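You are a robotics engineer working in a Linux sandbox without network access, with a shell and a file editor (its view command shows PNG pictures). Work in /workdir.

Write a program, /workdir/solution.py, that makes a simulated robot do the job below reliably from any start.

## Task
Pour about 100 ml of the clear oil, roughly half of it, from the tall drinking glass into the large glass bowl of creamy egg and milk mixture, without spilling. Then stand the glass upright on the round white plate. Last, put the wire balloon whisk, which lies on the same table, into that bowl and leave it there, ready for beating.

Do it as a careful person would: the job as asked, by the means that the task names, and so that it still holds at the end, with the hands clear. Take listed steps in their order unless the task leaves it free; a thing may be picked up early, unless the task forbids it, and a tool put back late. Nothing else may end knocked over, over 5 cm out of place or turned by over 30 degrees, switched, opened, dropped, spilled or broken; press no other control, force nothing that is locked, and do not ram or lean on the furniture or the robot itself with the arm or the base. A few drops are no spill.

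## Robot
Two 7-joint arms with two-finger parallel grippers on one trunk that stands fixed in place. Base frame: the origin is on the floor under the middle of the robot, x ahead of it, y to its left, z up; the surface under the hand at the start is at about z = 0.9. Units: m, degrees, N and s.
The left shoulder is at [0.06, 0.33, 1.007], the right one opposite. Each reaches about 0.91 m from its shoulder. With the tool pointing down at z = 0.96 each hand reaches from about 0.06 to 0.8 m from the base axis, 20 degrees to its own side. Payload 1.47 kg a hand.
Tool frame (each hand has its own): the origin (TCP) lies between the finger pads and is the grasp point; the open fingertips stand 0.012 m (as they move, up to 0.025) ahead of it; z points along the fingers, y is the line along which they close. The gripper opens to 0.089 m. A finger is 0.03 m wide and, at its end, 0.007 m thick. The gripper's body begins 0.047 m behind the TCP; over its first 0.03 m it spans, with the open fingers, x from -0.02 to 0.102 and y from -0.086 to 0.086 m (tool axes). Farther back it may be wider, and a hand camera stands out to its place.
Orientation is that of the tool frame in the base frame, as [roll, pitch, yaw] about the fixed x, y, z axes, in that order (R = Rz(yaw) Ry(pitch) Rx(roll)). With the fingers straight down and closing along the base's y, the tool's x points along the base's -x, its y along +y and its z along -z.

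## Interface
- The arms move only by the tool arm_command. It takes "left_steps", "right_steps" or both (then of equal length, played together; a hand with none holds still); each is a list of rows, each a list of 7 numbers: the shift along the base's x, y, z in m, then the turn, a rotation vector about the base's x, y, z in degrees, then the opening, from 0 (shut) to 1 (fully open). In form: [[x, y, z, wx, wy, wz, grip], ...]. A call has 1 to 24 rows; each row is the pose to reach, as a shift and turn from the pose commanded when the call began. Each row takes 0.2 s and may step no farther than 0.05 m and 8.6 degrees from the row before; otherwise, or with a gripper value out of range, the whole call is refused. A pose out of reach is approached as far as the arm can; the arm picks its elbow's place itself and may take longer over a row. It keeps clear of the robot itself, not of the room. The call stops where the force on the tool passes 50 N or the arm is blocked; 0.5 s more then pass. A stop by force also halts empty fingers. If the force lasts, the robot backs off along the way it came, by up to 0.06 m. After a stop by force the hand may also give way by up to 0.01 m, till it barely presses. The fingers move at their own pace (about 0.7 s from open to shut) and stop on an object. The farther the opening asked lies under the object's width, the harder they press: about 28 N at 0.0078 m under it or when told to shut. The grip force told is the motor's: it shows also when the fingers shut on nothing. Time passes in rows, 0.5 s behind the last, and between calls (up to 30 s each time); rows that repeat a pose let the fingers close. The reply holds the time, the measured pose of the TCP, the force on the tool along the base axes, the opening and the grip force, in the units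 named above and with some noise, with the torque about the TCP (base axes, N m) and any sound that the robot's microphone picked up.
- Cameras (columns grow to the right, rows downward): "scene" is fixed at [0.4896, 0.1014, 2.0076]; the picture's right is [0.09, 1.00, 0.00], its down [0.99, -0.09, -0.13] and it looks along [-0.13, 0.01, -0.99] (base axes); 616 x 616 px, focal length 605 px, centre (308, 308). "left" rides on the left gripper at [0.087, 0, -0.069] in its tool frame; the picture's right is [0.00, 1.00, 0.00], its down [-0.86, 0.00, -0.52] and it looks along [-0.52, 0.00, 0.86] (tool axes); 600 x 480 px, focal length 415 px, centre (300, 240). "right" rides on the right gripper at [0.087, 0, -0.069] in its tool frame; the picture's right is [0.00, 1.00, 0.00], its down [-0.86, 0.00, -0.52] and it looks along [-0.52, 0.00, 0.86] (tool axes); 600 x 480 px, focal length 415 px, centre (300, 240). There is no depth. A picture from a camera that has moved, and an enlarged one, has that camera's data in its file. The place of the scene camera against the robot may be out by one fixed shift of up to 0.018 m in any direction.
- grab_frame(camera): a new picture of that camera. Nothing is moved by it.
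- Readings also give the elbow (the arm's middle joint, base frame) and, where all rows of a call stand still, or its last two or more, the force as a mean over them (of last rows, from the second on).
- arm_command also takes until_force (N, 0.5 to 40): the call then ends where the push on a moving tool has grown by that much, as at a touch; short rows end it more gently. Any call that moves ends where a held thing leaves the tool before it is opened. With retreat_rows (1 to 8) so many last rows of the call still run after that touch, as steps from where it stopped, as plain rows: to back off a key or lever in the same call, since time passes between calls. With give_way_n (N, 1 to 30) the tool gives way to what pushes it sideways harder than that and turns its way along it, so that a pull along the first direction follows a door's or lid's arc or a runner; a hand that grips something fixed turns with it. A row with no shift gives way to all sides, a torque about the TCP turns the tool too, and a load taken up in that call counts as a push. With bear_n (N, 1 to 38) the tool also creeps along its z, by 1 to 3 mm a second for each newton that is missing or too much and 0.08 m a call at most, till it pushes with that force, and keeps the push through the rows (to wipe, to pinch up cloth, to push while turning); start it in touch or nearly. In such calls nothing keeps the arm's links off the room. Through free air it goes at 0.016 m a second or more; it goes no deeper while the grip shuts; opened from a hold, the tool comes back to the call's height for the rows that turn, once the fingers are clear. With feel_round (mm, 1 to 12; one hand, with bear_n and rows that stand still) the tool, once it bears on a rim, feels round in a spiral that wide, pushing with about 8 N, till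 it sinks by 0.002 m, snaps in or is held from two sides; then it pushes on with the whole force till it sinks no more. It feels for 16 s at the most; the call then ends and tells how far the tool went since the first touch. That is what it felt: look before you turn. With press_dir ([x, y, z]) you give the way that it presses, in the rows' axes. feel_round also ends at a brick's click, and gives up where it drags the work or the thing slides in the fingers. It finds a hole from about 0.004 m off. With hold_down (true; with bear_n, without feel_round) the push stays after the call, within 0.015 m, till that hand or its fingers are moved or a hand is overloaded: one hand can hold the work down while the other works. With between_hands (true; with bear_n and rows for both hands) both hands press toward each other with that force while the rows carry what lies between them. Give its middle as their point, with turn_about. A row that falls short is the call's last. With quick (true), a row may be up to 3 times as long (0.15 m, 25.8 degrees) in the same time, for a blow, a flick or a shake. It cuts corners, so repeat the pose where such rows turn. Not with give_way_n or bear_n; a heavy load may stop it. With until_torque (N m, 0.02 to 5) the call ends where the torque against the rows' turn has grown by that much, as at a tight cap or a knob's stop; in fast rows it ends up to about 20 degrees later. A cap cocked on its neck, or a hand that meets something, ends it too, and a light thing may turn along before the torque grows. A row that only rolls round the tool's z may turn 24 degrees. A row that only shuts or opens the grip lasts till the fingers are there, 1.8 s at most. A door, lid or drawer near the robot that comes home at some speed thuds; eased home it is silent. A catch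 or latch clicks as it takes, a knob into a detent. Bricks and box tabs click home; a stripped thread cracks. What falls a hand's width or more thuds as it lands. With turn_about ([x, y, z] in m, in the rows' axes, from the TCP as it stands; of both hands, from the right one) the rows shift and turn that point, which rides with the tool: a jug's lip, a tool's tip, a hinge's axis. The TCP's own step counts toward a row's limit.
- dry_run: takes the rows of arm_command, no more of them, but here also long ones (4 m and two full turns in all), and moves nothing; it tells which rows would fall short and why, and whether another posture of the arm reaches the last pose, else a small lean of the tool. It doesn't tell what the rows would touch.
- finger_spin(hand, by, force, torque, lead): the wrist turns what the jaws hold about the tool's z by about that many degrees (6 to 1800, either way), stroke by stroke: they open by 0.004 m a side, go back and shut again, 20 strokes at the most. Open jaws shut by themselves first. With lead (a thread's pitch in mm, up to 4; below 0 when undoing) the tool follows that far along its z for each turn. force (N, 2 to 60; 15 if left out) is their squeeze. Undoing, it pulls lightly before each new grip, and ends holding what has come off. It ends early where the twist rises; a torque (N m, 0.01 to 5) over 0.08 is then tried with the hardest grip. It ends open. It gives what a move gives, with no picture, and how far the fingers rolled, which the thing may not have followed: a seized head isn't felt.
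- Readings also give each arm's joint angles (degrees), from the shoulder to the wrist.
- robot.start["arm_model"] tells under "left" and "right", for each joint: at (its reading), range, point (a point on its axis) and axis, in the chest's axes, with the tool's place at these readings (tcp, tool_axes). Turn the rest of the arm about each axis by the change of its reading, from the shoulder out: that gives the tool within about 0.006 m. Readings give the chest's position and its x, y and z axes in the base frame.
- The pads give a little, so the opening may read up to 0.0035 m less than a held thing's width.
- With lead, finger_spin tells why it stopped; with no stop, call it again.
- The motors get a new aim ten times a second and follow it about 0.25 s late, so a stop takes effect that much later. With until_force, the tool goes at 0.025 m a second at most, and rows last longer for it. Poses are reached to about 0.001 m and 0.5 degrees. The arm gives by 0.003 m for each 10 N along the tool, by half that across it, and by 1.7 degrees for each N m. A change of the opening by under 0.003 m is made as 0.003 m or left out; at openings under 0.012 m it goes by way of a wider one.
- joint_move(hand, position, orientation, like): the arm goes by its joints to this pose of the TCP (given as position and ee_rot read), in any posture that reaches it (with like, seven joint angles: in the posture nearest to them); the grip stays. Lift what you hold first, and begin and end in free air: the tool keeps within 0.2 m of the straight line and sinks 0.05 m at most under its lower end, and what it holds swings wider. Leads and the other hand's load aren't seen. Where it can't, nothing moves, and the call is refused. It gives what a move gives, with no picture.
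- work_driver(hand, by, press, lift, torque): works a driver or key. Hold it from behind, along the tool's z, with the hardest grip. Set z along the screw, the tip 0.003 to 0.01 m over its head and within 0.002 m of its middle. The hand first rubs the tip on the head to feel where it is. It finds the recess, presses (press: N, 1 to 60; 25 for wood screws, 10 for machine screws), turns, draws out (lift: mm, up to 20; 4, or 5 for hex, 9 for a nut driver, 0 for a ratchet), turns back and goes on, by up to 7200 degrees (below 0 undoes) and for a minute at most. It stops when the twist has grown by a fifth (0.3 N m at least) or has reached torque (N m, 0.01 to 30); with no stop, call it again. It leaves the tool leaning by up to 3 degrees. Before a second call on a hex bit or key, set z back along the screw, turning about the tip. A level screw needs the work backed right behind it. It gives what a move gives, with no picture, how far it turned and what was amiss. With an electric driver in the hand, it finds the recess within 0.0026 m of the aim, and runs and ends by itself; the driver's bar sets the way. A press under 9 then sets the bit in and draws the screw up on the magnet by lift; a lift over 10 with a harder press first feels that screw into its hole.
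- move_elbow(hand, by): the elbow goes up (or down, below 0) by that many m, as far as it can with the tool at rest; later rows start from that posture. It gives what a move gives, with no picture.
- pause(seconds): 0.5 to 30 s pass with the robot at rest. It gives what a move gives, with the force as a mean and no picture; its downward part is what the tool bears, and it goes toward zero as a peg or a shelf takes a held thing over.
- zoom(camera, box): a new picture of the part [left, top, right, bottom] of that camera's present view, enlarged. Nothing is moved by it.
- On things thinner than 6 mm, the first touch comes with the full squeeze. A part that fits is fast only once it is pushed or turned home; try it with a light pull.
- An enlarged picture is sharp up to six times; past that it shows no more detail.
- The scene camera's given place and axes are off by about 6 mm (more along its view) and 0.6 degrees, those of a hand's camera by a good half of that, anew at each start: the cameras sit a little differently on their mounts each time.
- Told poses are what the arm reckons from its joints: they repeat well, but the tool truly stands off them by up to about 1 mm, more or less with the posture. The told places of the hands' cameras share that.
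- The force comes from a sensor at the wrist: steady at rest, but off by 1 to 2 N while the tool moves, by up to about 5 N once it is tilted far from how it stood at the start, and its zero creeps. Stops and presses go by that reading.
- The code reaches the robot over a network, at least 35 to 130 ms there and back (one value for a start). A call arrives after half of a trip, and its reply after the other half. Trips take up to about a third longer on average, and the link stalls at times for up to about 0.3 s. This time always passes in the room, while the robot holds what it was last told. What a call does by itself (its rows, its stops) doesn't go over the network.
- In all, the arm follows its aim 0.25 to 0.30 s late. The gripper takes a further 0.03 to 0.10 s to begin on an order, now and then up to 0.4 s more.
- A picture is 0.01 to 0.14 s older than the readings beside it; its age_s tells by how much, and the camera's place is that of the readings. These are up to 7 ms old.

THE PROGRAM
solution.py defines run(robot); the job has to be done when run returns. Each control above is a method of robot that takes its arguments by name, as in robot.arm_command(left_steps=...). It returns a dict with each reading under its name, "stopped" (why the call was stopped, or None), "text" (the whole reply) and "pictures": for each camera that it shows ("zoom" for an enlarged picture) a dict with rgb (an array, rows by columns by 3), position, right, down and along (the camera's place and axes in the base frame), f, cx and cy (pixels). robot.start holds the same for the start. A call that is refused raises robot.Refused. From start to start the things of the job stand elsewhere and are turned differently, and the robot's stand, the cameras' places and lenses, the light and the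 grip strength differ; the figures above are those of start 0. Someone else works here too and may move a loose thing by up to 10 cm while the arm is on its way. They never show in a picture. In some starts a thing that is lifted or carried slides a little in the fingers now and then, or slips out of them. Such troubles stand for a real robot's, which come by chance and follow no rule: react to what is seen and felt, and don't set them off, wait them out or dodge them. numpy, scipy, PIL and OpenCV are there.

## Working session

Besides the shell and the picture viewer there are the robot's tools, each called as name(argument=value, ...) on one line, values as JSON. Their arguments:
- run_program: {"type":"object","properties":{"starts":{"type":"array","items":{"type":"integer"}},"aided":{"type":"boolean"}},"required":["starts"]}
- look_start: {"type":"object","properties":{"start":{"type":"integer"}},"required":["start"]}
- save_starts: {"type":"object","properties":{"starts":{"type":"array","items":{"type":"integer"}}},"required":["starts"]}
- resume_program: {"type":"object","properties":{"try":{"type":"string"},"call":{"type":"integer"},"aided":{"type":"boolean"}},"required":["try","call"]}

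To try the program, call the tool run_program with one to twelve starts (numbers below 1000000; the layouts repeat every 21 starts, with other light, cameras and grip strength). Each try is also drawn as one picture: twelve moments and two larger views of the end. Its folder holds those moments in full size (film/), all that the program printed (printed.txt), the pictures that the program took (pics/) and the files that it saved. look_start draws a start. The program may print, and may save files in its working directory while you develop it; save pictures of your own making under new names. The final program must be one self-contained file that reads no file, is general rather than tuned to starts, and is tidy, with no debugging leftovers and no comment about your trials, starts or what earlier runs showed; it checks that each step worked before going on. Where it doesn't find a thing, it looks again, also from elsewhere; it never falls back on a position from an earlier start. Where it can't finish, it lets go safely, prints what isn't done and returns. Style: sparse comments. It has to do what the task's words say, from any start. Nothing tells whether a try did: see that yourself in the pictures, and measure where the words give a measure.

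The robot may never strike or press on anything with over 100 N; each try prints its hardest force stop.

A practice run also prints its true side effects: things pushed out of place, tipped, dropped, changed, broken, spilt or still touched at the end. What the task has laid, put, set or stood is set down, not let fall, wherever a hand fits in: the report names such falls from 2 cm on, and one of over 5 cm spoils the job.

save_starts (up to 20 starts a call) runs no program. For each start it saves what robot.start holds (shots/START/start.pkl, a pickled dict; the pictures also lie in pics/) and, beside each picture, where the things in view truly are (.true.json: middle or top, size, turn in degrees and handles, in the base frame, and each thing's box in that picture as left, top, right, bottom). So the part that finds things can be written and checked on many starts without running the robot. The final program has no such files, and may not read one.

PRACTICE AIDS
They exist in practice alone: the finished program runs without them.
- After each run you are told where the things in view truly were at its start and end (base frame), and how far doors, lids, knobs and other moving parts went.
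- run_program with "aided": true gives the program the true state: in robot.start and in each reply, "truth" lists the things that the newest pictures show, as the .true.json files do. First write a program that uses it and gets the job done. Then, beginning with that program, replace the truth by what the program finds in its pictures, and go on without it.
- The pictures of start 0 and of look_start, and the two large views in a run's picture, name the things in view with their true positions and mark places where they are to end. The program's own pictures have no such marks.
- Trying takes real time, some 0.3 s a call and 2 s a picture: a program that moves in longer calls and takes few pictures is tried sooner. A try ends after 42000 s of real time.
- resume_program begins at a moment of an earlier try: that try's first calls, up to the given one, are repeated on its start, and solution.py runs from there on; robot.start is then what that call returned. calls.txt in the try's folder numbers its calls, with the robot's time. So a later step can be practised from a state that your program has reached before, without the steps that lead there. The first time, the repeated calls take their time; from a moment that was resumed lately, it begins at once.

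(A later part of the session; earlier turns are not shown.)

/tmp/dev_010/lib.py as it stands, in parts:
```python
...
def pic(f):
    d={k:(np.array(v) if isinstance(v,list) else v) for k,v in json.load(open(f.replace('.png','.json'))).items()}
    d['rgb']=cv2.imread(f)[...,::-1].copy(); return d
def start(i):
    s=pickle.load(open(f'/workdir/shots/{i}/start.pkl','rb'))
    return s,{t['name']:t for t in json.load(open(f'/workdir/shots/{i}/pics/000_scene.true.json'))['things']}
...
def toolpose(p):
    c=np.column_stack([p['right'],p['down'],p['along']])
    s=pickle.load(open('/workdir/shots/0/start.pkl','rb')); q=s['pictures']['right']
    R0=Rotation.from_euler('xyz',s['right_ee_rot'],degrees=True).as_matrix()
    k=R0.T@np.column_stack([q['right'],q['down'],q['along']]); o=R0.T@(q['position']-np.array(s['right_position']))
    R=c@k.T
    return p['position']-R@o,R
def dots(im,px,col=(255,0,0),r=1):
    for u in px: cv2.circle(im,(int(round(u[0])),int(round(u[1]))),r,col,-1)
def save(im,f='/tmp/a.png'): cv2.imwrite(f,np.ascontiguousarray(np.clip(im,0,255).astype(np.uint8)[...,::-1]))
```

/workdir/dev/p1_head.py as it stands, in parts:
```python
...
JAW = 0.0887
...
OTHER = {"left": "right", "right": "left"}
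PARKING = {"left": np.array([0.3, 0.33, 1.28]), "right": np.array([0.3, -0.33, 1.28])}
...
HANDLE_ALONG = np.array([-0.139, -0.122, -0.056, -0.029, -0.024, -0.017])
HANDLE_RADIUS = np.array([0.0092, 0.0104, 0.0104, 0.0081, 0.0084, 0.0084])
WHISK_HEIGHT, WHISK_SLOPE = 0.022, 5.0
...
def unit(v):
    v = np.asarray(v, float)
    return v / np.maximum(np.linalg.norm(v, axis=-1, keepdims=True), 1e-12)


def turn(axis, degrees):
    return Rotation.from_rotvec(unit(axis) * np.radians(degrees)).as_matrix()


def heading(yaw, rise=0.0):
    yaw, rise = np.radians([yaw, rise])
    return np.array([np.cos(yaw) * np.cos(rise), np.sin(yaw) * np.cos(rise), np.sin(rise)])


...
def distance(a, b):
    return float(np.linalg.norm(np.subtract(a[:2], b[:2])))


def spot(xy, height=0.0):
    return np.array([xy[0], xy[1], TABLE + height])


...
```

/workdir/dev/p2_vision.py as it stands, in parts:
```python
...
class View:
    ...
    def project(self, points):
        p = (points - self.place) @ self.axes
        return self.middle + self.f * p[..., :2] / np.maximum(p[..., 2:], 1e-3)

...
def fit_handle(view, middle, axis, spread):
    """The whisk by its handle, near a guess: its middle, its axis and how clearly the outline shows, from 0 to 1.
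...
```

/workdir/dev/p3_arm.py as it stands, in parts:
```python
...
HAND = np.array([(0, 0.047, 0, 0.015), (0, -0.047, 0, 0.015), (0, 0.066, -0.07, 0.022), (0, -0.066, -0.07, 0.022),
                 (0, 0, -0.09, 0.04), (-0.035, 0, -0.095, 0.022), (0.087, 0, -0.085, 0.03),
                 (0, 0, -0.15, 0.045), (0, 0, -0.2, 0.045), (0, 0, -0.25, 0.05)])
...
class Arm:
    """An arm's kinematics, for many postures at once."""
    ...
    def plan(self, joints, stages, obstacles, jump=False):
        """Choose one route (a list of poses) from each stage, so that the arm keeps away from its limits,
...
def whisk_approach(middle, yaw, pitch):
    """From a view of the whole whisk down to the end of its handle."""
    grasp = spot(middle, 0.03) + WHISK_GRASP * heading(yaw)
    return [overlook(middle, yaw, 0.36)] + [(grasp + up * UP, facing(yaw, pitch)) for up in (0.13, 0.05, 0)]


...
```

run_program(starts=[0,2,3,4,5,6,7,8,10,11], aided=true)

```text
start 0: the program ran to its end; ended at 105 s after 60 calls; force stops 0; side effects: none; picture: runs/014_start0/film.png
truly, at the start (base frame, m): drinking glass middle [0.55, -0.07, 0.954], turned -90.0 degrees; large glass mixing bowl middle [0.6, 0.15, 0.952], turned -90.0 degrees; side plate middle [0.43, -0.21, 0.91], turned -90.0 degrees; balloon whisk middle [0.451, 0.43, 0.922], turned 0.0 degrees
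truly, at the end (base frame, m): drinking glass middle [0.55, -0.07, 0.954], turned -90.0 degrees; large glass mixing bowl middle [0.6, 0.15, 0.952], turned -90.0 degrees; side plate middle [0.43, -0.21, 0.91], turned -90.0 degrees; balloon whisk middle [0.561, 0.157, 0.99], turned -16.0 degrees
0.0001 -0.0005  0.0005] [-0.0764  0.0208  0.0336]
  [94.8]       TRUE whisk [0.545 0.159 0.991] {'yaw': -15.0, 'tilt': 73}
  [94.8] lower stopped in row 13 (left hand): the force on the tool changed by as much as was asked; the commanded pose now lies on the row's line, as far along as the tool got [0.4618 0.1821 1.0485] [0.1, 0.0, 0.2]
  [94.8] held whisk [ 0.0965 -0.0003  0.0327] [0.9894 0.0027 0.1453] 0.68 0.0209
  [94.8] balloon [ 0.035  -0.0099  0.0503] -23.899648375851672
  [96.9]       TRUE whisk [0.561 0.157 0.99 ] {'yaw': -16.0, 'tilt': 79}
  [99.0] at left [0.4824 0.1767 1.1363] [19.2, 9.6, 0.1, 75.4, 1.1, 108.9, 4.3] miss [-0.0004  0.0003  0.0005] [0. 0. 0.]
  [99.0] rests [0.5513 0.1615 0.9808] 0.71
  [100.2] park left [(np.float64(0.75), array([0])), (np.float64(0.85), array([2])), (np.float64(1.17), array([1]))]
  [103.3] parked left [0.3    0.3301 1.2807] [15.1, -83.4, -12.3, 144.5, 0.7, 54.8, -14.0]
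  [105.1] balloon [ 0.0452 -0.0106  0.0476] -19.404651975307143
Done.

start 2: the program ran to its end; ended at 133 s after 76 calls; force stops 0; side effects: none; picture: runs/014_start2/film.png
truly, at the start (base frame, m): drinking glass middle [0.6, -0.07, 0.954], turned -90.0 degrees; large glass mixing bowl middle [0.65, 0.15, 0.952], turned -90.0 degrees; side plate middle [0.48, -0.21, 0.91], turned -90.0 degrees; balloon whisk middle [0.501, 0.43, 0.922], turned 0.0 degrees
truly, at the end (base frame, m): drinking glass middle [0.6, -0.07, 0.954], turned -90.0 degrees; large glass mixing bowl middle [0.65, 0.15, 0.952], turned -90.0 degrees; side plate middle [0.48, -0.21, 0.91], turned -90.0 degrees; balloon whisk middle [0.614, 0.157, 0.991], turned -16.0 degrees
0.0012  0.0005] [-0.3506  0.0935  0.0019]
  [122.6]       TRUE whisk [0.6   0.162 0.99 ] {'yaw': -15.0, 'tilt': 24}
  [122.6] lower stopped in row 13 (left hand): the force on the tool changed by as much as was asked; the commanded pose now lies on the row's line, as far along as the tool got [0.5151 0.1845 1.0475] [0.4, 0.1, -0.2]
  [122.6] held whisk [0.0942 0.0001 0.0463] [ 0.9566 -0.0005  0.2914] 0.72 0.0208
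  [122.6] balloon [ 0.0358 -0.0099  0.0492] -23.999935795426232
  [124.6]       TRUE whisk [0.614 0.157 0.991] {'yaw': -16.0, 'tilt': 19}
  [126.6] at left [0.5256 0.1812 1.1366] [17.2, 11.2, 0.6, 73.9, -0.2, 101.8, 2.9] miss [ 0.0003 -0.     -0.0002] [0. 0. 0.]
  [126.6] rests [0.6054 0.1608 0.9776] 0.72
  [127.8] park left [(np.float64(0.76), array([0])), (np.float64(0.86), array([2])), (np.float64(1.18), array([1]))]
  [130.9] parked left [0.2996 0.3297 1.2804] [13.0, -83.4, -11.8, 145.0, 3.2, 54.4, -16.2]
  [132.7] balloon [ 0.0434 -0.0142  0.0444] -19.3729273044399
Done.

start 3: the program ran to its end; ended at 108 s after 61 calls; force stops 0; side effects: none; picture: runs/014_start3/film.png
truly, at the start (base frame, m): drinking glass middle [0.6, -0.02, 0.954], turned -90.0 degrees; large glass mixing bowl middle [0.65, 0.2, 0.952], turned -90.0 degrees; side plate middle [0.48, -0.16, 0.91], turned -90.0 degrees; balloon whisk middle [0.501, 0.48, 0.922], turned 0.0 degrees
truly, at the end (base frame, m): drinking glass middle [0.6, -0.02, 0.954], turned -90.0 degrees; large glass mixing bowl middle [0.65, 0.2, 0.952], turned -90.0 degrees; side plate middle [0.48, -0.16, 0.91], turned -90.0 degrees; balloon whisk middle [0.614, 0.207, 0.991], turned -17.0 degrees
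  0.0001] [-0.3216  0.1878 -0.0051]
  [97.2]       TRUE whisk [0.598 0.212 0.991] {'yaw': -15.0, 'tilt': 23}
  [97.2] lower stopped in row 13 (left hand): the force on the tool changed by as much as was asked; the commanded pose now lies on the row's line, as far along as the tool got [0.5131 0.2337 1.048 ] [0.0, 0.3, 0.2]
  [97.2] held whisk [0.0983 0.0002 0.0317] [0.9901 0.0012 0.1406] 0.73 0.0207
  [97.2] balloon [ 0.0359 -0.0081  0.0505] -23.701341523314227
  [99.5]       TRUE whisk [0.614 0.207 0.991] {'yaw': -17.0, 'tilt': 19}
  [101.3] at left [0.5338 0.2268 1.1348] [14.2, 18.7, -1.7, 63.3, -0.8, 112.3, -2.9] miss [-0.0006 -0.0001 -0.0004] [0.0261 0.0965 0.    ]
  [101.3] rests [0.602  0.2137 0.981 ] 0.72
  [102.7] park left [(np.float64(0.83), array([0])), (np.float64(0.92), array([2])), (np.float64(1.25), array([1]))]
  [105.9] parked left [0.3001 0.3305 1.2798] [10.2, -82.6, -11.6, 144.7, 6.7, 54.8, -18.8]
  [107.7] balloon [ 0.043  -0.0075  0.0462] -20.37051668107171
Done.

start 4: the program ran to its end; ended at 84 s after 38 calls; force stops 0; side effects: whisk was dropped, not set down; balloon whisk was let fall 17 cm into its place; picture: runs/014_start4/film.png
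truly, at the start (base frame, m): drinking glass middle [0.7, -0.07, 0.954], turned -90.0 degrees; large glass mixing bowl middle [0.75, 0.15, 0.952], turned -90.0 degrees; side plate middle [0.58, -0.21, 0.91], turned -90.0 degrees; balloon whisk middle [0.601, 0.43, 0.922], turned 0.0 degrees
truly, at the end (base frame, m): drinking glass middle [0.7, -0.07, 0.954], turned -90.0 degrees; large glass mixing bowl middle [0.75, 0.15, 0.952], turned -90.0 degrees; side plate middle [0.58, -0.21, 0.91], turned -90.0 degrees; balloon whisk middle [0.575, 0.133, 0.922], turned -114.0 degrees
k [0.667 0.246 1.097] {'yaw': -10.0, 'tilt': 15}
  [49.6] at left [0.5736 0.2618 1.1406] [33.5, -6.7, -24.0, 101.0, -3.7, 67.1, 0.0] miss [ 0.0003  0.0002 -0.    ] [-0.2213 -0.0182 -0.0193]
  [51.4]       TRUE whisk [0.575 0.133 0.922] {'yaw': -114.0, 'tilt': 72}
  [55.7] DROP 0.68 rel [-0.175 -0.017 -0.03 ]
Trouble: injected fall
  [58.5] park left [(np.float64(0.68), array([0])), (np.float64(0.94), array([2])), (np.float64(1.17), array([1]))]
  [61.2] parked left [0.2997 0.3306 1.2805] [27.1, -86.4, -13.9, 144.4, -13.6, 56.0, -2.2]
  [61.2] spot bowl 0.86 [0.747  0.1455] 0.22464934871777156 0.14
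  [61.2] lying 0.6308783292770386 [0.5732 0.1318]
  [61.2] spot whisk 0.05 [0.6367 0.272 ] 259.5 0.14
  [61.2] spot whisk 0.63 [0.5747 0.1363] 245.0 0.7
Trouble: no safe way to the whisk was found
  [61.2] spot bowl 0.86 [0.747  0.1455] 245.0 0.14
  [61.2] lying 0.6265188455581665 [0.5732 0.1333]
  [61.2] spot whisk 0.63 [0.5754 0.138 ] 245.0 0.14
Trouble: no safe way to the whisk was found

start 5: the program ran to its end; ended at 87 s after 38 calls; force stops 0; side effects: whisk was dropped, not set down; picture: runs/014_start5/film.png
truly, at the start (base frame, m): drinking glass middle [0.6, -0.07, 0.954], turned -90.0 degrees; large glass mixing bowl middle [0.65, 0.15, 0.952], turned -90.0 degrees; side plate middle [0.48, -0.21, 0.91], turned -90.0 degrees; balloon whisk middle [0.501, 0.43, 0.922], turned 0.0 degrees
truly, at the end (base frame, m): drinking glass middle [0.6, -0.07, 0.954], turned -90.0 degrees; large glass mixing bowl middle [0.65, 0.15, 0.952], turned -90.0 degrees; side plate middle [0.48, -0.21, 0.91], turned -90.0 degrees; balloon whisk middle [0.509, 0.066, 0.922], turned -81.0 degrees
whisk [0.581 0.216 1.101] {'yaw': -12.0, 'tilt': 18}
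  [51.2] at left [0.4908 0.234  1.1497] [16.9, 2.8, -4.3, 82.2, -0.2, 103.2, 0.8] miss [ 0.     -0.     -0.0002] [ 0.012  -0.1378 -0.3066]
  [53.1]       TRUE whisk [0.51  0.067 0.922] {'yaw': -81.0, 'tilt': 69}
  [57.5] DROP 0.79 rel [-0.14  -0.083 -0.03 ]
Trouble: injected fall
  [60.6] park left [(np.float64(0.7), array([0])), (np.float64(0.82), array([2])), (np.float64(1.12), array([1]))]
  [63.8] parked left [0.2998 0.3304 1.2804] [15.7, -84.1, -12.4, 145.1, -0.2, 54.1, -13.4]
  [63.8] spot bowl 0.85 [0.6495 0.147 ] -0.09994778713528725 0.14
  [63.8] lying 0.5747969746589661 [0.5078 0.0672]
  [63.8] spot whisk 0.06 [0.3591 0.4435] 81.5 0.14
  [63.8] spot whisk 0.57 [0.5078 0.0672] 278.5 0.7
Trouble: no safe way to the whisk was found
  [63.8] spot bowl 0.85 [0.6495 0.147 ] 278.5 0.14
  [63.8] lying 0.5699669718742371 [0.5078 0.0686]
  [63.8] spot whisk 0.57 [0.5083 0.0681] 278.5 0.14
Trouble: no safe way to the whisk was found

start 6: the program ran to its end; ended at 130 s after 52 calls; force stops 0; side effects: whisk was dropped, not set down; balloon whisk was let fall 16 cm into its place; picture: runs/014_start6/film.png
truly, at the start (base frame, m): drinking glass middle [0.5, -0.02, 0.954], turned -90.0 degrees; large glass mixing bowl middle [0.55, 0.2, 0.952], turned -90.0 degrees; side plate middle [0.38, -0.16, 0.91], turned -90.0 degrees; balloon whisk middle [0.401, 0.48, 0.922], turned 0.0 degrees
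truly, at the end (base frame, m): drinking glass middle [0.5, -0.02, 0.954], turned -90.0 degrees; large glass mixing bowl middle [0.55, 0.2, 0.952], turned -90.0 degrees; side plate middle [0.38, -0.16, 0.91], turned -90.0 degrees; balloon whisk middle [0.435, 0.353, 0.923], turned -16.0 degrees
 (np.float64(1.02), array([1]))]
  [96.6] parked left [0.2996 0.33   1.2804] [38.2, -88.8, -14.2, 143.4, -25.4, 59.8, 7.5]
  [96.6] spot bowl 0.85 [0.5505 0.198 ] -15.910523061299385 0.14
  [96.6] lying 0.22438564896583557 [ 0.2441 -0.2396]
  [96.6] leaning [0.5276 0.2785 1.0053] [ 0.795  -0.5126 -0.3244] 0.43120137663867064
  [96.6] spot whisk 0.18 [0.3881 0.3628] 347.5 0.14
  [96.6] spot whisk 0.22 [ 0.2456 -0.2381] 80.0 0.7
  [96.6] spot whisk 0.37 [0.4288 0.3552] 347.0 0.7
  [126.5] jump left [39.6, -61.2, -27.1, 134.7, -28.1, 71.7, 7.3] [ 42. -62. -28. 134. -30.  73.   9.]
  [126.5] enter whisk left 2.382389623238906 75
  [126.5] spot whisk 0.42 [0.4303 0.3527] 344.0 0.14
  [126.5] handle [0.4333 0.3449 0.9222] -16.581910280692256 0.55
  [129.6] at left [0.3328 0.3743 1.0607] [36.7, -64.9, -29.7, 144.5, -27.6, 81.5, 3.5] miss [ 0.0002 -0.0005  0.0007] [ 0.0643 -0.1233 -0.1561]
  [129.6] handle [0.4335 0.3447 0.9219] -17.002748130016933 0.49
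Trouble: the whisk is not where it was

start 7: the program ran to its end; ended at 103 s after 49 calls; force stops 0; side effects: whisk was dropped, not set down; balloon whisk was let fall 15 cm into its place; picture: runs/014_start7/film.png
truly, at the start (base frame, m): drinking glass middle [0.7, -0.17, 0.954], turned -90.0 degrees; large glass mixing bowl middle [0.75, 0.05, 0.952], turned -90.0 degrees; side plate middle [0.58, -0.31, 0.91], turned -90.0 degrees; balloon whisk middle [0.601, 0.33, 0.922], turned 0.0 degrees
truly, at the end (base frame, m): drinking glass middle [0.7, -0.17, 0.954], turned -90.0 degrees; large glass mixing bowl middle [0.75, 0.05, 0.952], turned -90.0 degrees; side plate middle [0.58, -0.31, 0.91], turned -90.0 degrees; balloon whisk middle [0.652, 0.21, 0.922], turned -18.0 degrees
3 -0.0007  0.0012] [-0.2644  0.2539 -0.1335]
  [76.5] handle [0.6554 0.23   0.922 ] -10.810518456633542 0.65
  [78.9] at left [0.5518 0.2499 0.9289] [25.9, -1.6, -19.4, 156.9, -7.1, -27.2, 3.2] miss [-0.0005  0.0002 -0.0011] [ 0.0835 -0.2197  0.2469]
  [78.9] handle [0.6558 0.23   0.9217] -10.759008234302495 0.69
  [81.1] grip whisk 0.0209
  [83.2]       TRUE whisk [0.652 0.21  0.922] {'yaw': -18.0, 'tilt': 108}
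Trouble: stopped in row 8 (left hand): the held thing left the tool; the commanded pose is now the measured one
  [86.8] park left [(np.float64(0.59), array([0])), (np.float64(1.0), array([2])), (np.float64(1.32), array([1]))]
  [89.3] parked left [0.2994 0.3297 1.2799] [9.8, -82.8, -11.1, 144.9, 6.6, 54.8, -18.7]
  [89.3] spot bowl 0.87 [0.7455 0.045 ] -10.759008234302495 0.14
  [89.3] lying 0.21316511929035187 [0.6517 0.2121]
  [89.3] leaning [0.7065 0.1346 1.0033] [ 0.8729 -0.354  -0.3357] 0.5210719554356882
  [89.3] balloon [0.0482 0.0542 0.0697] -19.614978612871322
Done.

start 8: the program ran to its end; ended at 120 s after 66 calls; force stops 0; side effects: none; picture: runs/014_start8/film.png
truly, at the start (base frame, m): drinking glass middle [0.55, -0.02, 0.954], turned -90.0 degrees; large glass mixing bowl middle [0.6, 0.2, 0.952], turned -90.0 degrees; side plate middle [0.43, -0.16, 0.91], turned -90.0 degrees; balloon whisk middle [0.451, 0.48, 0.922], turned 0.0 degrees
truly, at the end (base frame, m): drinking glass middle [0.55, -0.02, 0.954], turned -90.0 degrees; large glass mixing bowl middle [0.6, 0.2, 0.952], turned -90.0 degrees; side plate middle [0.43, -0.16, 0.91], turned -90.0 degrees; balloon whisk middle [0.569, 0.22, 0.991], turned -32.0 degrees
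] [ 0.0041 -0.0025 -0.3934]
  [109.5]       TRUE whisk [0.553 0.229 0.989] {'yaw': -30.0, 'tilt': 105}
  [109.5] lower stopped in row 12 (left hand): the force on the tool changed by as much as was asked; the commanded pose now lies on the row's line, as far along as the tool got [0.4781 0.2713 1.0495] [0.7, -0.1, -1.2]
  [109.5] held whisk [0.0984 0.0006 0.0388] [0.9762 0.0028 0.2167] 0.66 0.0206
  [109.5] balloon [ 0.0322 -0.017   0.0512] -24.100087541890623
  [111.9]       TRUE whisk [0.569 0.22  0.991] {'yaw': -32.0, 'tilt': 97}
  [113.7] at left [0.4974 0.2608 1.1366] [18.4, 8.2, -7.7, 77.4, -3.6, 108.5, -19.7] miss [-0.0006  0.0003  0.0003] [0.0495 0.0869 0.1   ]
  [113.7] rests [0.5637 0.2252 0.9813] 0.7
  [115.0] park left [(np.float64(0.73), array([0])), (np.float64(0.82), array([2])), (np.float64(1.19), array([1]))]
  [118.1] parked left [0.2997 0.3299 1.2788] [10.7, -83.3, -11.3, 145.3, 5.4, 54.3, -17.9]
  [119.9] balloon [ 0.0423 -0.0238  0.0477] -19.629281840970464
Done.

start 10: the program ran to its end; ended at 136 s after 54 calls; force stops 0; side effects: whisk on the floor; whisk was dropped, not set down; picture: runs/014_start10/film.png
truly, at the start (base frame, m): drinking glass middle [0.5, -0.07, 0.954], turned -90.0 degrees; large glass mixing bowl middle [0.55, 0.15, 0.952], turned -90.0 degrees; side plate middle [0.38, -0.21, 0.91], turned -90.0 degrees; balloon whisk middle [0.401, 0.43, 0.922], turned 0.0 degrees
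truly, at the end (base frame, m): drinking glass middle [0.5, -0.07, 0.954], turned -90.0 degrees; large glass mixing bowl middle [0.55, 0.15, 0.952], turned -90.0 degrees; side plate middle [0.38, -0.21, 0.91], turned -90.0 degrees
. -10.   3.  97. -19.  68.  39.]
  [116.6] spot whisk 0.11 [0.684  0.1715] 249.5 0.3
  [116.6] park left [(np.float64(0.7), array([0])), (np.float64(0.98), array([2])), (np.float64(1.2), array([1]))]
  [121.7] parked left [0.3003 0.3303 1.2789] [34.8, -88.0, -14.1, 143.9, -22.6, 58.4, 5.3]
  [123.2] jump right [9.3, -44.2, -13.7, 122.4, -8.3, 69.8, -2.6] [ 10. -44. -14. 122.  -9.  70.  -2.]
  [123.2] spot whisk 0.12 [ 0.579  -0.4905] 4.5 0.3
  [127.3] jump right [13.4, -12.9, -13.7, 100.7, -3.0, 60.7, 0.0] [ 12. -13. -13. 101.  -3.  61.  -0.]
  [127.3] spot whisk 0.17 [ 0.6145 -0.554 ] 0.0 0.3
  [130.7] jump right [31.7, -10.1, 4.2, 96.8, -18.1, 68.4, 39.0] [ 33. -10.   3.  97. -19.  68.  39.]
  [130.7] spot whisk 0.16 [0.4405 0.126 ] 145.5 0.3
  [130.7] park right [(np.float64(0.7), array([0])), (np.float64(0.98), array([1])), (np.float64(1.2), array([2]))]
  [135.9] parked right [ 0.3002 -0.3305  1.2791] [34.9, -88.3, -14.2, 144.2, -22.8, 58.2, 5.3]
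Trouble: the whisk was not found

start 11: the program ran to its end; ended at 109 s after 61 calls; force stops 0; side effects: none; picture: runs/014_start11/film.png
truly, at the start (base frame, m): drinking glass middle [0.7, -0.07, 0.954], turned -90.0 degrees; large glass mixing bowl middle [0.75, 0.15, 0.952], turned -90.0 degrees; side plate middle [0.58, -0.21, 0.91], turned -90.0 degrees; balloon whisk middle [0.601, 0.43, 0.922], turned 0.0 degrees
truly, at the end (base frame, m): drinking glass middle [0.7, -0.07, 0.954], turned -90.0 degrees; large glass mixing bowl middle [0.75, 0.15, 0.952], turned -90.0 degrees; side plate middle [0.58, -0.21, 0.91], turned -90.0 degrees; balloon whisk middle [0.711, 0.149, 0.99], turned 0.0 degrees
1 -0.0006] [-0.2506  0.3989  0.3409]
  [98.2]       TRUE whisk [0.696 0.145 0.992] {'yaw': 0.0, 'tilt': 106}
  [98.2] lower stopped in row 13 (left hand): the force on the tool changed by as much as was asked; the commanded pose now lies on the row's line, as far along as the tool got [0.6076 0.146  1.0485] [0.4, 0.3, 0.8]
  [98.2] held whisk [ 0.0589 -0.0003  0.0881] [ 0.6846 -0.0061  0.7289] 0.67 0.0208
  [98.2] balloon [ 0.037  -0.0003  0.0506] -23.6015550545435
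  [100.2]       TRUE whisk [0.711 0.149 0.99 ] {'yaw': 0.0, 'tilt': 101}
  [102.2] at left [0.5704 0.1463 1.1316] [18.3, -4.4, 4.5, 102.6, -9.6, 60.2, 25.1] miss [-0.0015 -0.      0.0005] [0.0017 0.1    0.1   ]
  [102.2] rests [0.7132 0.1486 0.9886] 0.73
  [103.6] park left [(np.float64(0.67), array([0])), (np.float64(0.9), array([2])), (np.float64(1.14), array([1]))]
  [106.6] parked left [0.2998 0.3299 1.2799] [21.7, -85.2, -13.0, 144.8, -7.5, 54.9, -6.7]
  [108.3] balloon [0.0571 0.0042 0.0576] -18.042095952387694
Done.
```

```bash
cd /workdir; grep -h "DROP" runs/014_start*/printed.txt; for s in 2 6 7; do echo == $s; grep "Trouble\|handle\|spot whisk\|lying\|leaning\|TRUE whisk" runs/014_start$s/printed.txt | cut -c1-130 | sed -n '8,30p'; done; for s in 4 6 7; do ls runs/014_start$s/pics | grep png | tr '\n' ' '; echo; done; cat dev/mont.py dev/lib.py
```

```text
  [55.4] DROP 0.43 rel [-0.106  0.166 -0.03 ]
  [55.8] DROP 0.64 rel [-0.453  0.018 -0.884]
  [55.6] DROP 0.47 rel [-0.256  0.362 -0.03 ]
  [83.6] DROP 0.41 rel [-0.093  0.169 -0.03 ]
  [57.1] DROP 0.44 rel [-0.097  0.153 -0.03 ]
  [55.7] DROP 0.68 rel [-0.175 -0.017 -0.03 ]
  [57.5] DROP 0.79 rel [-0.14  -0.083 -0.03 ]
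  [52.1] DROP 0.31 rel [-0.115  0.153 -0.029]
  [54.5] DROP 0.38 rel [-0.095  0.18  -0.03 ]
  [55.3] DROP 0.33 rel [-0.111  0.163 -0.03 ]
== 2
  [42.6] handle [0.5011 0.4307 0.9226] 0.19357647921255497 0.6
Trouble: stopped in row 5 (left hand): the held thing left the tool; the commanded pose is now the measured one
  [52.6] lying 0.36042094230651855 [0.5067 0.4246]
  [52.6] spot whisk 0.37 [0.5077 0.4257] 0.0 0.14
  [62.6] spot whisk 0.52 [0.5022 0.4297] 1.5 0.14
  [62.6] handle [0.503 0.43  0.922] 0.9096359731215872 0.67
  [66.0] handle [0.5029 0.4302 0.9222] 1.4380759060833181 0.62
  [68.0] handle [0.5031 0.4305 0.9217] 1.4132988201231518 0.63
  [70.5] handle [0.5014 0.4298 0.9225] 1.3332197594086443 0.59
  [75.2]       TRUE whisk [0.501 0.429 1.072] {'yaw': 1.0, 'tilt': 5}
  [77.4]       TRUE whisk [0.545 0.318 1.087] {'yaw': -5.0, 'tilt': 7}
  [79.2]       TRUE whisk [0.557 0.319 0.922] {'yaw': -3.0, 'tilt': 5}
Trouble: injected fall
  [89.8] lying 0.3449106812477112 [0.5592 0.3156]
  [89.8] spot whisk 0.34 [0.5596 0.3154] -4.5 0.14
  [100.0] spot whisk 0.48 [0.5591 0.3194] -3.0 0.14
  [100.0] handle [0.5583 0.3212 0.9217] -2.315443905993097 0.68
  [103.3] handle [0.5583 0.3202 0.922 ] -2.8323832476724244 0.68
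  [105.4] handle [0.5575 0.3205 0.9208] -2.6532896770413816 0.67
  [107.8] handle [0.5573 0.3199 0.9223] -2.9338820576269122 0.56
  [112.4]       TRUE whisk [0.556 0.319 1.072] {'yaw': -3.0, 'tilt': 5}
  [115.4]       TRUE whisk [0.598 0.161 1.112] {'yaw': -15.0, 'tilt': 24}
  [117.6]       TRUE whisk [0.599 0.163 1.051] {'yaw': -15.0, 'tilt': 24}
== 6
  [39.6] handle [0.4013 0.4796 0.9227] -0.015887282514811262 0.65
  [44.2]       TRUE whisk [0.401 0.48  1.072] {'yaw': 0.0, 'tilt': 5}
  [46.2]       TRUE whisk [0.435 0.396 1.084] {'yaw': -4.0, 'tilt': 4}
  [47.8]       TRUE whisk [0.435 0.353 0.923] {'yaw': -16.0, 'tilt': 101}
Trouble: injected fall
  [58.0] lying 0.20794722437858582 [ 0.2441 -0.2547]
  [58.0] leaning [0.5182 0.265  1.0013] [ 0.8152 -0.4676 -0.3417] 0.37340111776843155
  [58.0] spot whisk 0.18 [0.3895 0.3623] 349.0 0.14
  [58.0] spot whisk 0.22 [ 0.2411 -0.2547] 80.0 0.7
  [58.0] spot whisk 0.36 [0.4286 0.3554] 347.0 0.7
  [87.5] spot whisk 0.41 [0.4296 0.3529] 345.5 0.14
  [87.5] handle [0.4339 0.3466 0.9225] -15.910523061299385 0.54
  [90.8] handle [0.4336 0.3446 0.9221] -16.67907429241086 0.48
Trouble: the whisk is not where it was
  [96.6] lying 0.22438564896583557 [ 0.2441 -0.2396]
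  [96.6] leaning [0.5276 0.2785 1.0053] [ 0.795  -0.5126 -0.3244] 0.43120137663867064
  [96.6] spot whisk 0.18 [0.3881 0.3628] 347.5 0.14
  [96.6] spot whisk 0.22 [ 0.2456 -0.2381] 80.0 0.7
  [96.6] spot whisk 0.37 [0.4288 0.3552] 347.0 0.7
  [126.5] spot whisk 0.42 [0.4303 0.3527] 344.0 0.14
  [126.5] handle [0.4333 0.3449 0.9222] -16.581910280692256 0.55
  [129.6] handle [0.4335 0.3447 0.9219] -17.002748130016933 0.49
Trouble: the whisk is not where it was
== 7
  [40.5] handle [0.6012 0.33   0.923 ] -0.19969967510662356 0.63
  [45.1]       TRUE whisk [0.601 0.33  1.07 ] {'yaw': 0.0, 'tilt': 3}
  [47.8]       TRUE whisk [0.642 0.231 1.084] {'yaw': -11.0, 'tilt': 9}
  [50.2]       TRUE whisk [0.655 0.23  0.922] {'yaw': -11.0, 'tilt': 36}
Trouble: injected fall
  [60.0] lying 0.4061931371688843 [0.6492 0.2286]
  [60.0] spot whisk 0.41 [0.6495 0.2278] 350.5 0.14
  [71.2] spot whisk 0.49 [0.655  0.2303] 349.0 0.14
  [71.2] handle [0.6566 0.2312 0.9218] -10.464216189729578 0.7
  [74.7] handle [0.6557 0.2307 0.9214] -10.638980022068322 0.75
  [76.5] handle [0.6554 0.23   0.922 ] -10.810518456633542 0.65
  [78.9] handle [0.6558 0.23   0.9217] -10.759008234302495 0.69
  [83.2]       TRUE whisk [0.652 0.21  0.922] {'yaw': -18.0, 'tilt': 108}
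Trouble: stopped in row 8 (left hand): the held thing left the tool; the commanded pose is now the measured one
  [89.3] lying 0.21316511929035187 [0.6517 0.2121]
  [89.3] leaning [0.7065 0.1346 1.0033] [ 0.8729 -0.354  -0.3357] 0.5210719554356882
000_left.png 000_right.png 000_scene.png 005_scene.png 006_left.png 007_right.png 008_scene.png 009_scene.png 010_scene.png 013_left.png 015_left.png 018_left.png 020_left.png 024_scene.png 025_left.png 031_scene.png 036_scene.png 037_scene.png 038_scene.png 039_scene.png 040_scene.png 041_scene.png 042_scene.png 043_scene.png 044_left.png 045_right.png 
000_left.png 000_right.png 000_scene.png 005_scene.png 006_left.png 007_right.png 008_scene.png 009_scene.png 010_scene.png 012_left.png 015_left.png 017_left.png 019_left.png 023_scene.png 024_left.png 030_scene.png 035_scene.png 036_scene.png 037_scene.png 038_scene.png 039_left.png 043_left.png 045_left.png 050_scene.png 051_scene.png 052_scene.png 053_scene.png 054_left.png 058_left.png 060_left.png 061_scene.png 062_left.png 063_right.png 
000_left.png 000_right.png 000_scene.png 005_scene.png 006_left.png 007_right.png 008_scene.png 009_scene.png 010_scene.png 012_left.png 015_left.png 017_left.png 019_left.png 023_scene.png 024_left.png 030_scene.png 035_scene.png 036_scene.png 037_scene.png 039_left.png 042_left.png 044_left.png 046_left.png 054_scene.png 055_scene.png 056_scene.png 057_left.png 058_right.png 
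import sys
from PIL import Image, ImageDraw
cols=int(sys.argv[1]); fs=sys.argv[2:]
sc=1.0
if fs[0].startswith('x'): sc=float(fs[0][1:]); fs=fs[1:]
ims=[Image.open(f).convert('RGB') for f in fs]
ims=[i.resize((int(i.width*sc),int(i.height*sc)),Image.LANCZOS) for i in ims]
w=max(i.width for i in ims); h=max(i.height for i in ims)
m=Image.new('RGB',(w*cols,h*((len(ims)+cols-1)//cols)))
for k,i in enumerate(ims):
    ImageDraw.Draw(i).text((3,3),'/'.join(fs[k].split('/')[-3:]),fill=(255,0,0)); m.paste(i,(w*(k%cols),h*(k//cols)))
m.save('/tmp/a.png')
note=print
exec(open('/workdir/dev/p1_head.py').read()+open('/workdir/dev/p2_vision.py').read()+open('/workdir/dev/p3_arm.py').read())
import pickle,json,time,glob
np.set_printoptions(precision=4,suppress=True,linewidth=170)
N={'glass':'drinking glass','bowl':'large glass mixing bowl','plate':'side plate','whisk':'balloon whisk'}
def pic(f):
    d={k:(np.array(v) if isinstance(v,list) else v) for k,v in json.load(open(f.replace('.png','.json'))).items()}
    d['rgb']=cv2.imread(f)[...,::-1].copy(); return d
def start(i):
    s=pickle.load(open(f'/workdir/shots/{i}/start.pkl','rb'))
    return s,{t['name']:t for t in json.load(open(f'/workdir/shots/{i}/pics/000_scene.true.json'))['things']}
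def mount(s,h):
    R=Rotation.from_euler('xyz',s[h+'_ee_rot'],degrees=True).as_matrix()
    return camera_mount(View(s['pictures'][h]),np.array(s[h+'_position']),R)
def toolpose(p):
    c=np.column_stack([p['right'],p['down'],p['along']])
    s=pickle.load(open('/workdir/shots/0/start.pkl','rb')); q=s['pictures']['right']
    R0=Rotation.from_euler('xyz',s['right_ee_rot'],degrees=True).as_matrix()
    k=R0.T@np.column_stack([q['right'],q['down'],q['along']]); o=R0.T@(q['position']-np.array(s['right_position']))
    R=c@k.T
    return p['position']-R@o,R
def dots(im,px,col=(255,0,0),r=1):
    for u in px: cv2.circle(im,(int(round(u[0])),int(round(u[1]))),r,col,-1)
def save(im,f='/tmp/a.png'): cv2.imwrite(f,np.ascontiguousarray(np.clip(im,0,255).astype(np.uint8)[...,::-1]))
```

```bash
cd /workdir/runs; python3 ../dev/mont.py 3 x0.8 014_start6/pics/035_scene.png 014_start6/pics/043_left.png 014_start6/pics/045_left.png 014_start7/pics/055_scene.png 014_start7/pics/057_left.png 014_start4/pics/037_scene.png
```

```text
(no output)
```

View /tmp/a.png

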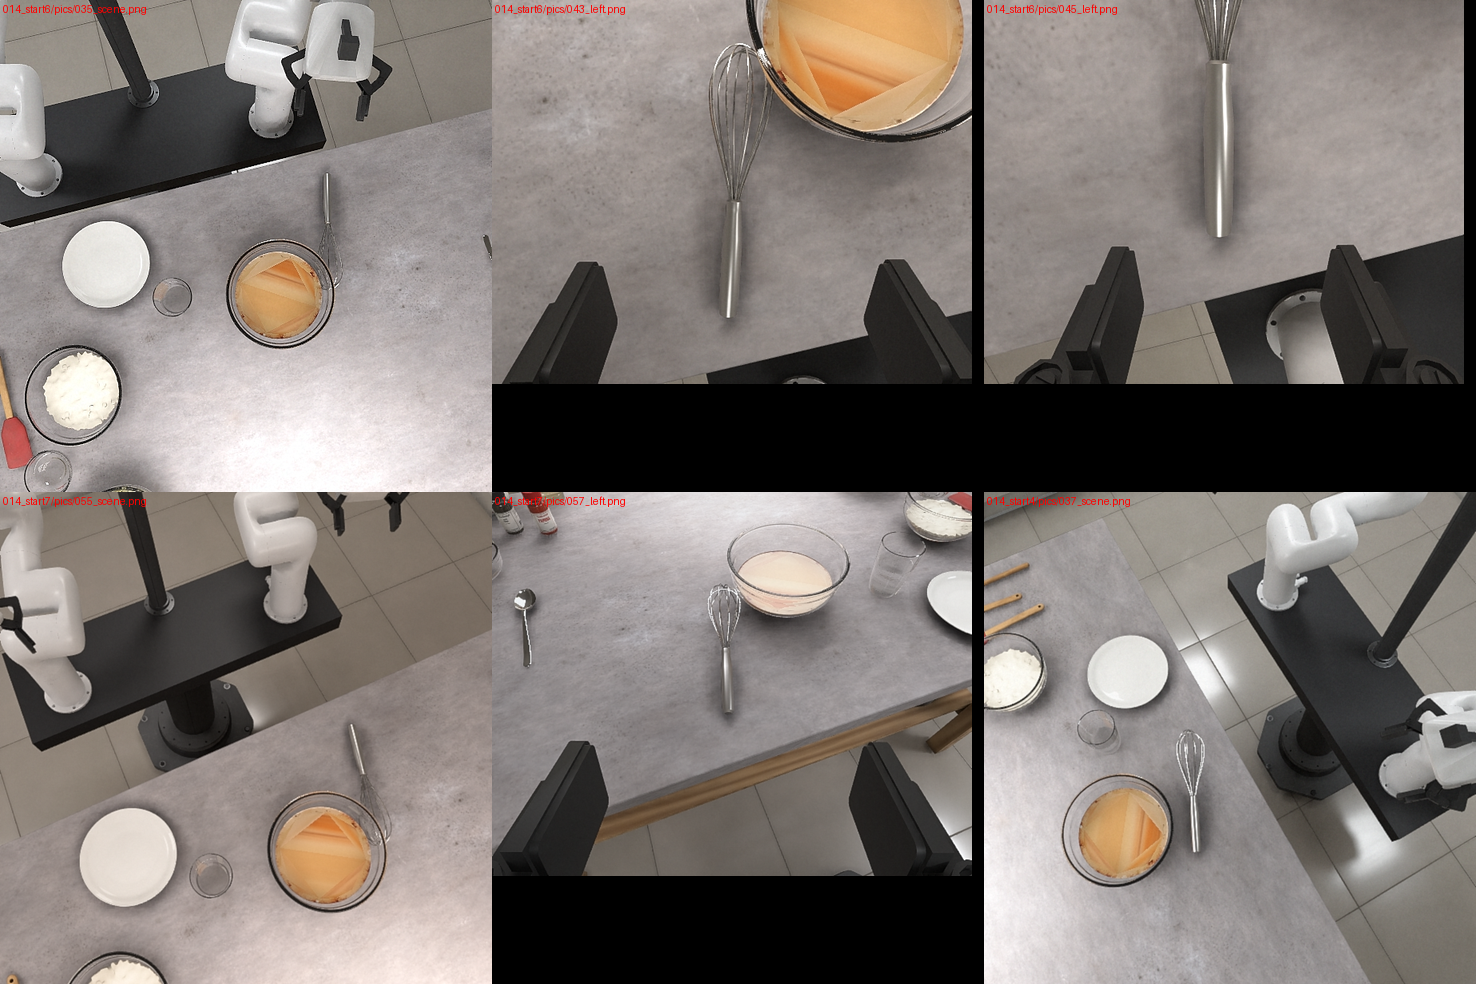

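```bash
cd /workdir; grep mount runs/014_start6/printed.txt; cat > /tmp/t1.py <<'E'
exec(open('/workdir/dev/lib.py').read())
import re
def mounts(run):
    m={'left':np.zeros(4),'right':np.zeros(4)}; b={'left':.4,'right':.4}
    for l in open(run+'/printed.txt'):
        k=re.search(r'mount (\w+) \[(.*?)\] ([\d.]+)',l)
        if k and float(k[3])>b[k[1]]: m[k[1]]=np.array(k[2].split(),float); b[k[1]]=float(k[3])
    return m
def outline(v,middle,axis):
    along=np.linspace(HANDLE_ALONG[0], HANDLE_ALONG[-1], 30); r=np.interp(along,HANDLE_ALONG,HANDLE_RADIUS)
    w=unit(np.cross(v.place-middle,axis))
    return v.project(np.vstack([middle+along[:,None]*axis+s*r[:,None]*w for s in (1,-1)]))
if __name__=='__main__':
    run='/workdir/runs/014_start6'; m=mounts(run); ims=[]
    for f in ('043','045'):
        v=View(pic(f'{run}/pics/{f}_left.png'),m['left'])
        im=cv2.resize(v.rgb,None,fx=3,fy=3,interpolation=cv2.INTER_CUBIC)
        t=np.array([0.435,0.353,0.923]),heading(-16,5)
        dots(im,outline(v,*t)*3+1,(0,255,0))
        a=fit_handle(v,spot([0.4296,0.3529],WHISK_HEIGHT),heading(-14.5,5),[0.006, 0.003, 0.001, 1.5, 0.5]); print(a)
        dots(im,outline(v,*a[:2])*3+1,(255,0,0))
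        print(fit_handle(v,*t,[0.001,0.0005,0.0005,0.3,0.3]))
        ims.append(im[500:1300,700:1100] if f=='043' else im[150:950,700:1100])
    save(np.hstack(ims))
E
python3 /tmp/t1.py
```

```text
  [10.9] mount left [-0.0033 -0.0012  0.0001  0.39  ] 0.9791666666666666
  [10.9] mount right [ 0.0044 -0.0042  0.0069  0.1802] 1.0
(array([0.434 , 0.347 , 0.9224]), array([ 0.9603, -0.2658,  0.0846]), np.float64(0.5443416779414729))
(array([0.4361, 0.3532, 0.923 ]), array([ 0.9577, -0.274 ,  0.0879]), np.float64(0.5794564148094408))
(array([0.4369, 0.353 , 0.9228]), array([ 0.9586, -0.2717,  0.0853]), np.float64(0.6269907505259493))
(array([0.4366, 0.3528, 0.923 ]), array([ 0.9579, -0.274 ,  0.0863]), np.float64(0.6087164369989403))
```

View /tmp/a.png

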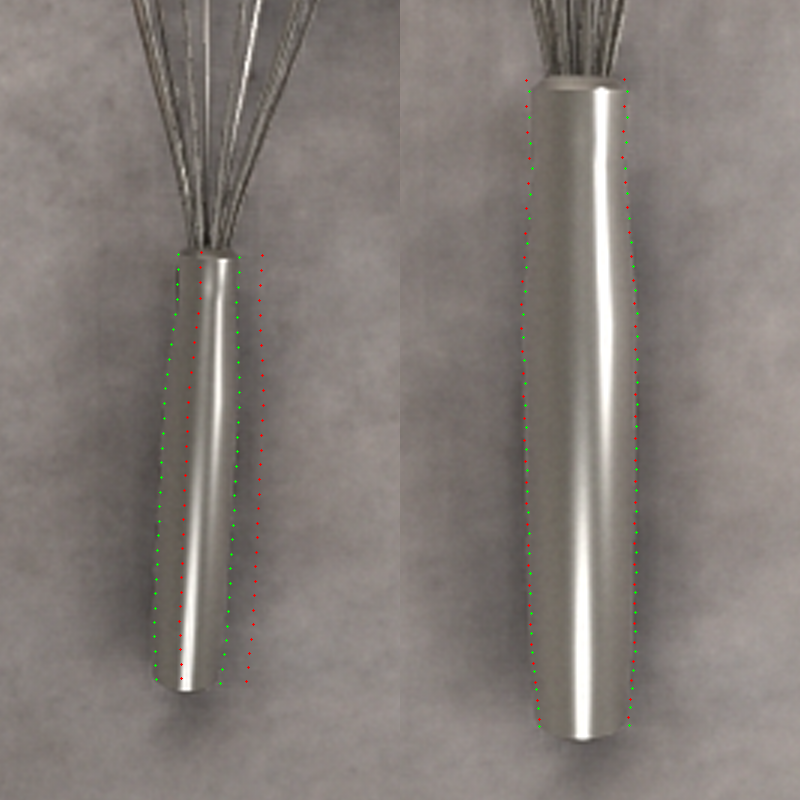

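```bash
cd /workdir; cat > /tmp/t2.py <<'E'
exec(open('/tmp/t1.py').read().split("if __name__")[0])
import os,sys
# gather approach pictures of the lying whisk with the truth
cases=[]
for run in sorted(glob.glob('/workdir/runs/01[1-4]_start*')):
    m=mounts(run)
    for f in sorted(glob.glob(run+'/pics/*_left.png')):
        tj=f.replace('.png','.true.json')
        if not os.path.exists(tj): continue
        t=[x for x in json.load(open(tj))['things'] if x['name']=='balloon whisk']
        if not t or abs(t[0]['centre'][2]-0.922)>0.002: continue
        p=pic(f); tcp,R=toolpose(p); c=np.array(t[0]['centre'])
        g=c-0.105*heading(t[0]['yaw'])
        if distance(tcp,g)<0.02 or (distance(tcp,c)<0.06 and tcp[2]<1.2): cases.append((f,m['left'],c,t[0]['yaw'],tcp[2]))
print(len(cases)); pickle.dump(cases,open('/tmp/wh.pkl','wb'))
E
python3 /tmp/t2.py; ls runs/014_start6/pics | head -8; cat > /tmp/t3.py <<'E'
exec(open('/workdir/dev/lib.py').read())
s,_=start(4)
arms={h:Arm(s,h) for h in OTHER}
def obst(hand,bowl,plate):
    far=PARKING[OTHER[hand]]
    return np.array([(0,0,.06,2),(.06,far[1],.12,2),(*far[:2],.12,2),(*bowl,.114,1.001),(*plate,.102,.919),(*plate,.043,1.014)])
for mid,yaw,bowl,plate in (((.575,.133),-114,(.75,.15),(.58,-.21)),((.509,.066),-81,(.65,.15),(.48,-.21))):
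  for hand in OTHER:
    ok=[]
    for pitch in (25,30,38,45,60,75,90):
      for roll in (0,-12,12,-24,24):
        route=whisk_approach(np.array(mid),yaw,pitch)
        route=route[:1]+[(p,turn(heading(yaw),roll)@R) for p,R in route[1:]]
        pl=arms[hand].plan([13,-83,-12,145,3,54,-15],[[route]],obst(hand,bowl,plate),True)
        if pl: ok.append((pitch,roll,round(pl[0][0],1)))
    print(mid,yaw,hand,ok)
E
python3 /tmp/t3.py
```

```text
0
000_left.json
000_left.png
000_right.json
000_right.png
000_scene.json
000_scene.png
005_scene.json
005_scene.png
(0.575, 0.133) -114 left []
(0.575, 0.133) -114 right []
(0.509, 0.066) -81 left []
(0.509, 0.066) -81 right []
```

```bash
cd /workdir; cat runs/014_start6/pics/043_left.json | tr -d ' \n' | cut -c1-600; echo; cat > /tmp/t3.py <<'E'
exec(open('/workdir/dev/lib.py').read())
s,_=start(4)
arms={h:Arm(s,h) for h in OTHER}
H0=HAND.copy()
def obst(hand,bowl,plate):
    far=PARKING[OTHER[hand]]
    return np.array([(0,0,.06,2),(.06,far[1],.12,2),(*far[:2],.12,2),(*bowl,.114,1.001),(*plate,.102,.919),(*plate,.043,1.014)])
for grip in (0.75,0.55):
 HAND[:]=H0; HAND[:,1]-=np.sign(HAND[:,1])*JAW*(1-grip)/2
 for mid,yaw,bowl,plate in (((.575,.133),-114,(.75,.15),(.58,-.21)),((.509,.066),-81,(.65,.15),(.48,-.21))):
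  for hand in ('left',):
    ok=[]
    for pitch in (25,30,38,45,60,75,90):
      for roll in (0,-12,12):
        route=whisk_approach(np.array(mid),yaw,pitch)
        route=route[:1]+[(p,turn(heading(yaw),roll)@R) for p,R in route[1:]]
        pl=arms[hand].plan([13,-83,-12,145,3,54,-15],[[route]],obst(hand,bowl,plate),True)
        if pl: ok.append((pitch,roll,round(float(pl[0][0]),1)))
    print(grip,mid,yaw,hand,ok)
E
python3 /tmp/t3.py
```

```text
{"position":[0.4284,0.3551,1.264],"right":[-0.2222,-0.975,0.0012],"down":[-0.975,0.2222,0.0041],"along":[-0.0043,-0.0002,-1.0],"f":414.8,"cx":300.0,"cy":240.0,"age_s":0.086}

0.75 (0.575, 0.133) -114 left []
0.75 (0.509, 0.066) -81 left []
0.55 (0.575, 0.133) -114 left []
0.55 (0.509, 0.066) -81 left [(25, 0, 3.2), (25, -12, 2.8), (25, 12, 3.0), (30, 0, 3.2), (30, -12, 2.8), (30, 12, 2.9), (38, 0, 3.1), (38, -12, 3.2), (38, 12, 2.9), (45, 0, 3.1), (45, 12, 2.9), (60, 12, 2.9), (75, 12, 11.4)]
```

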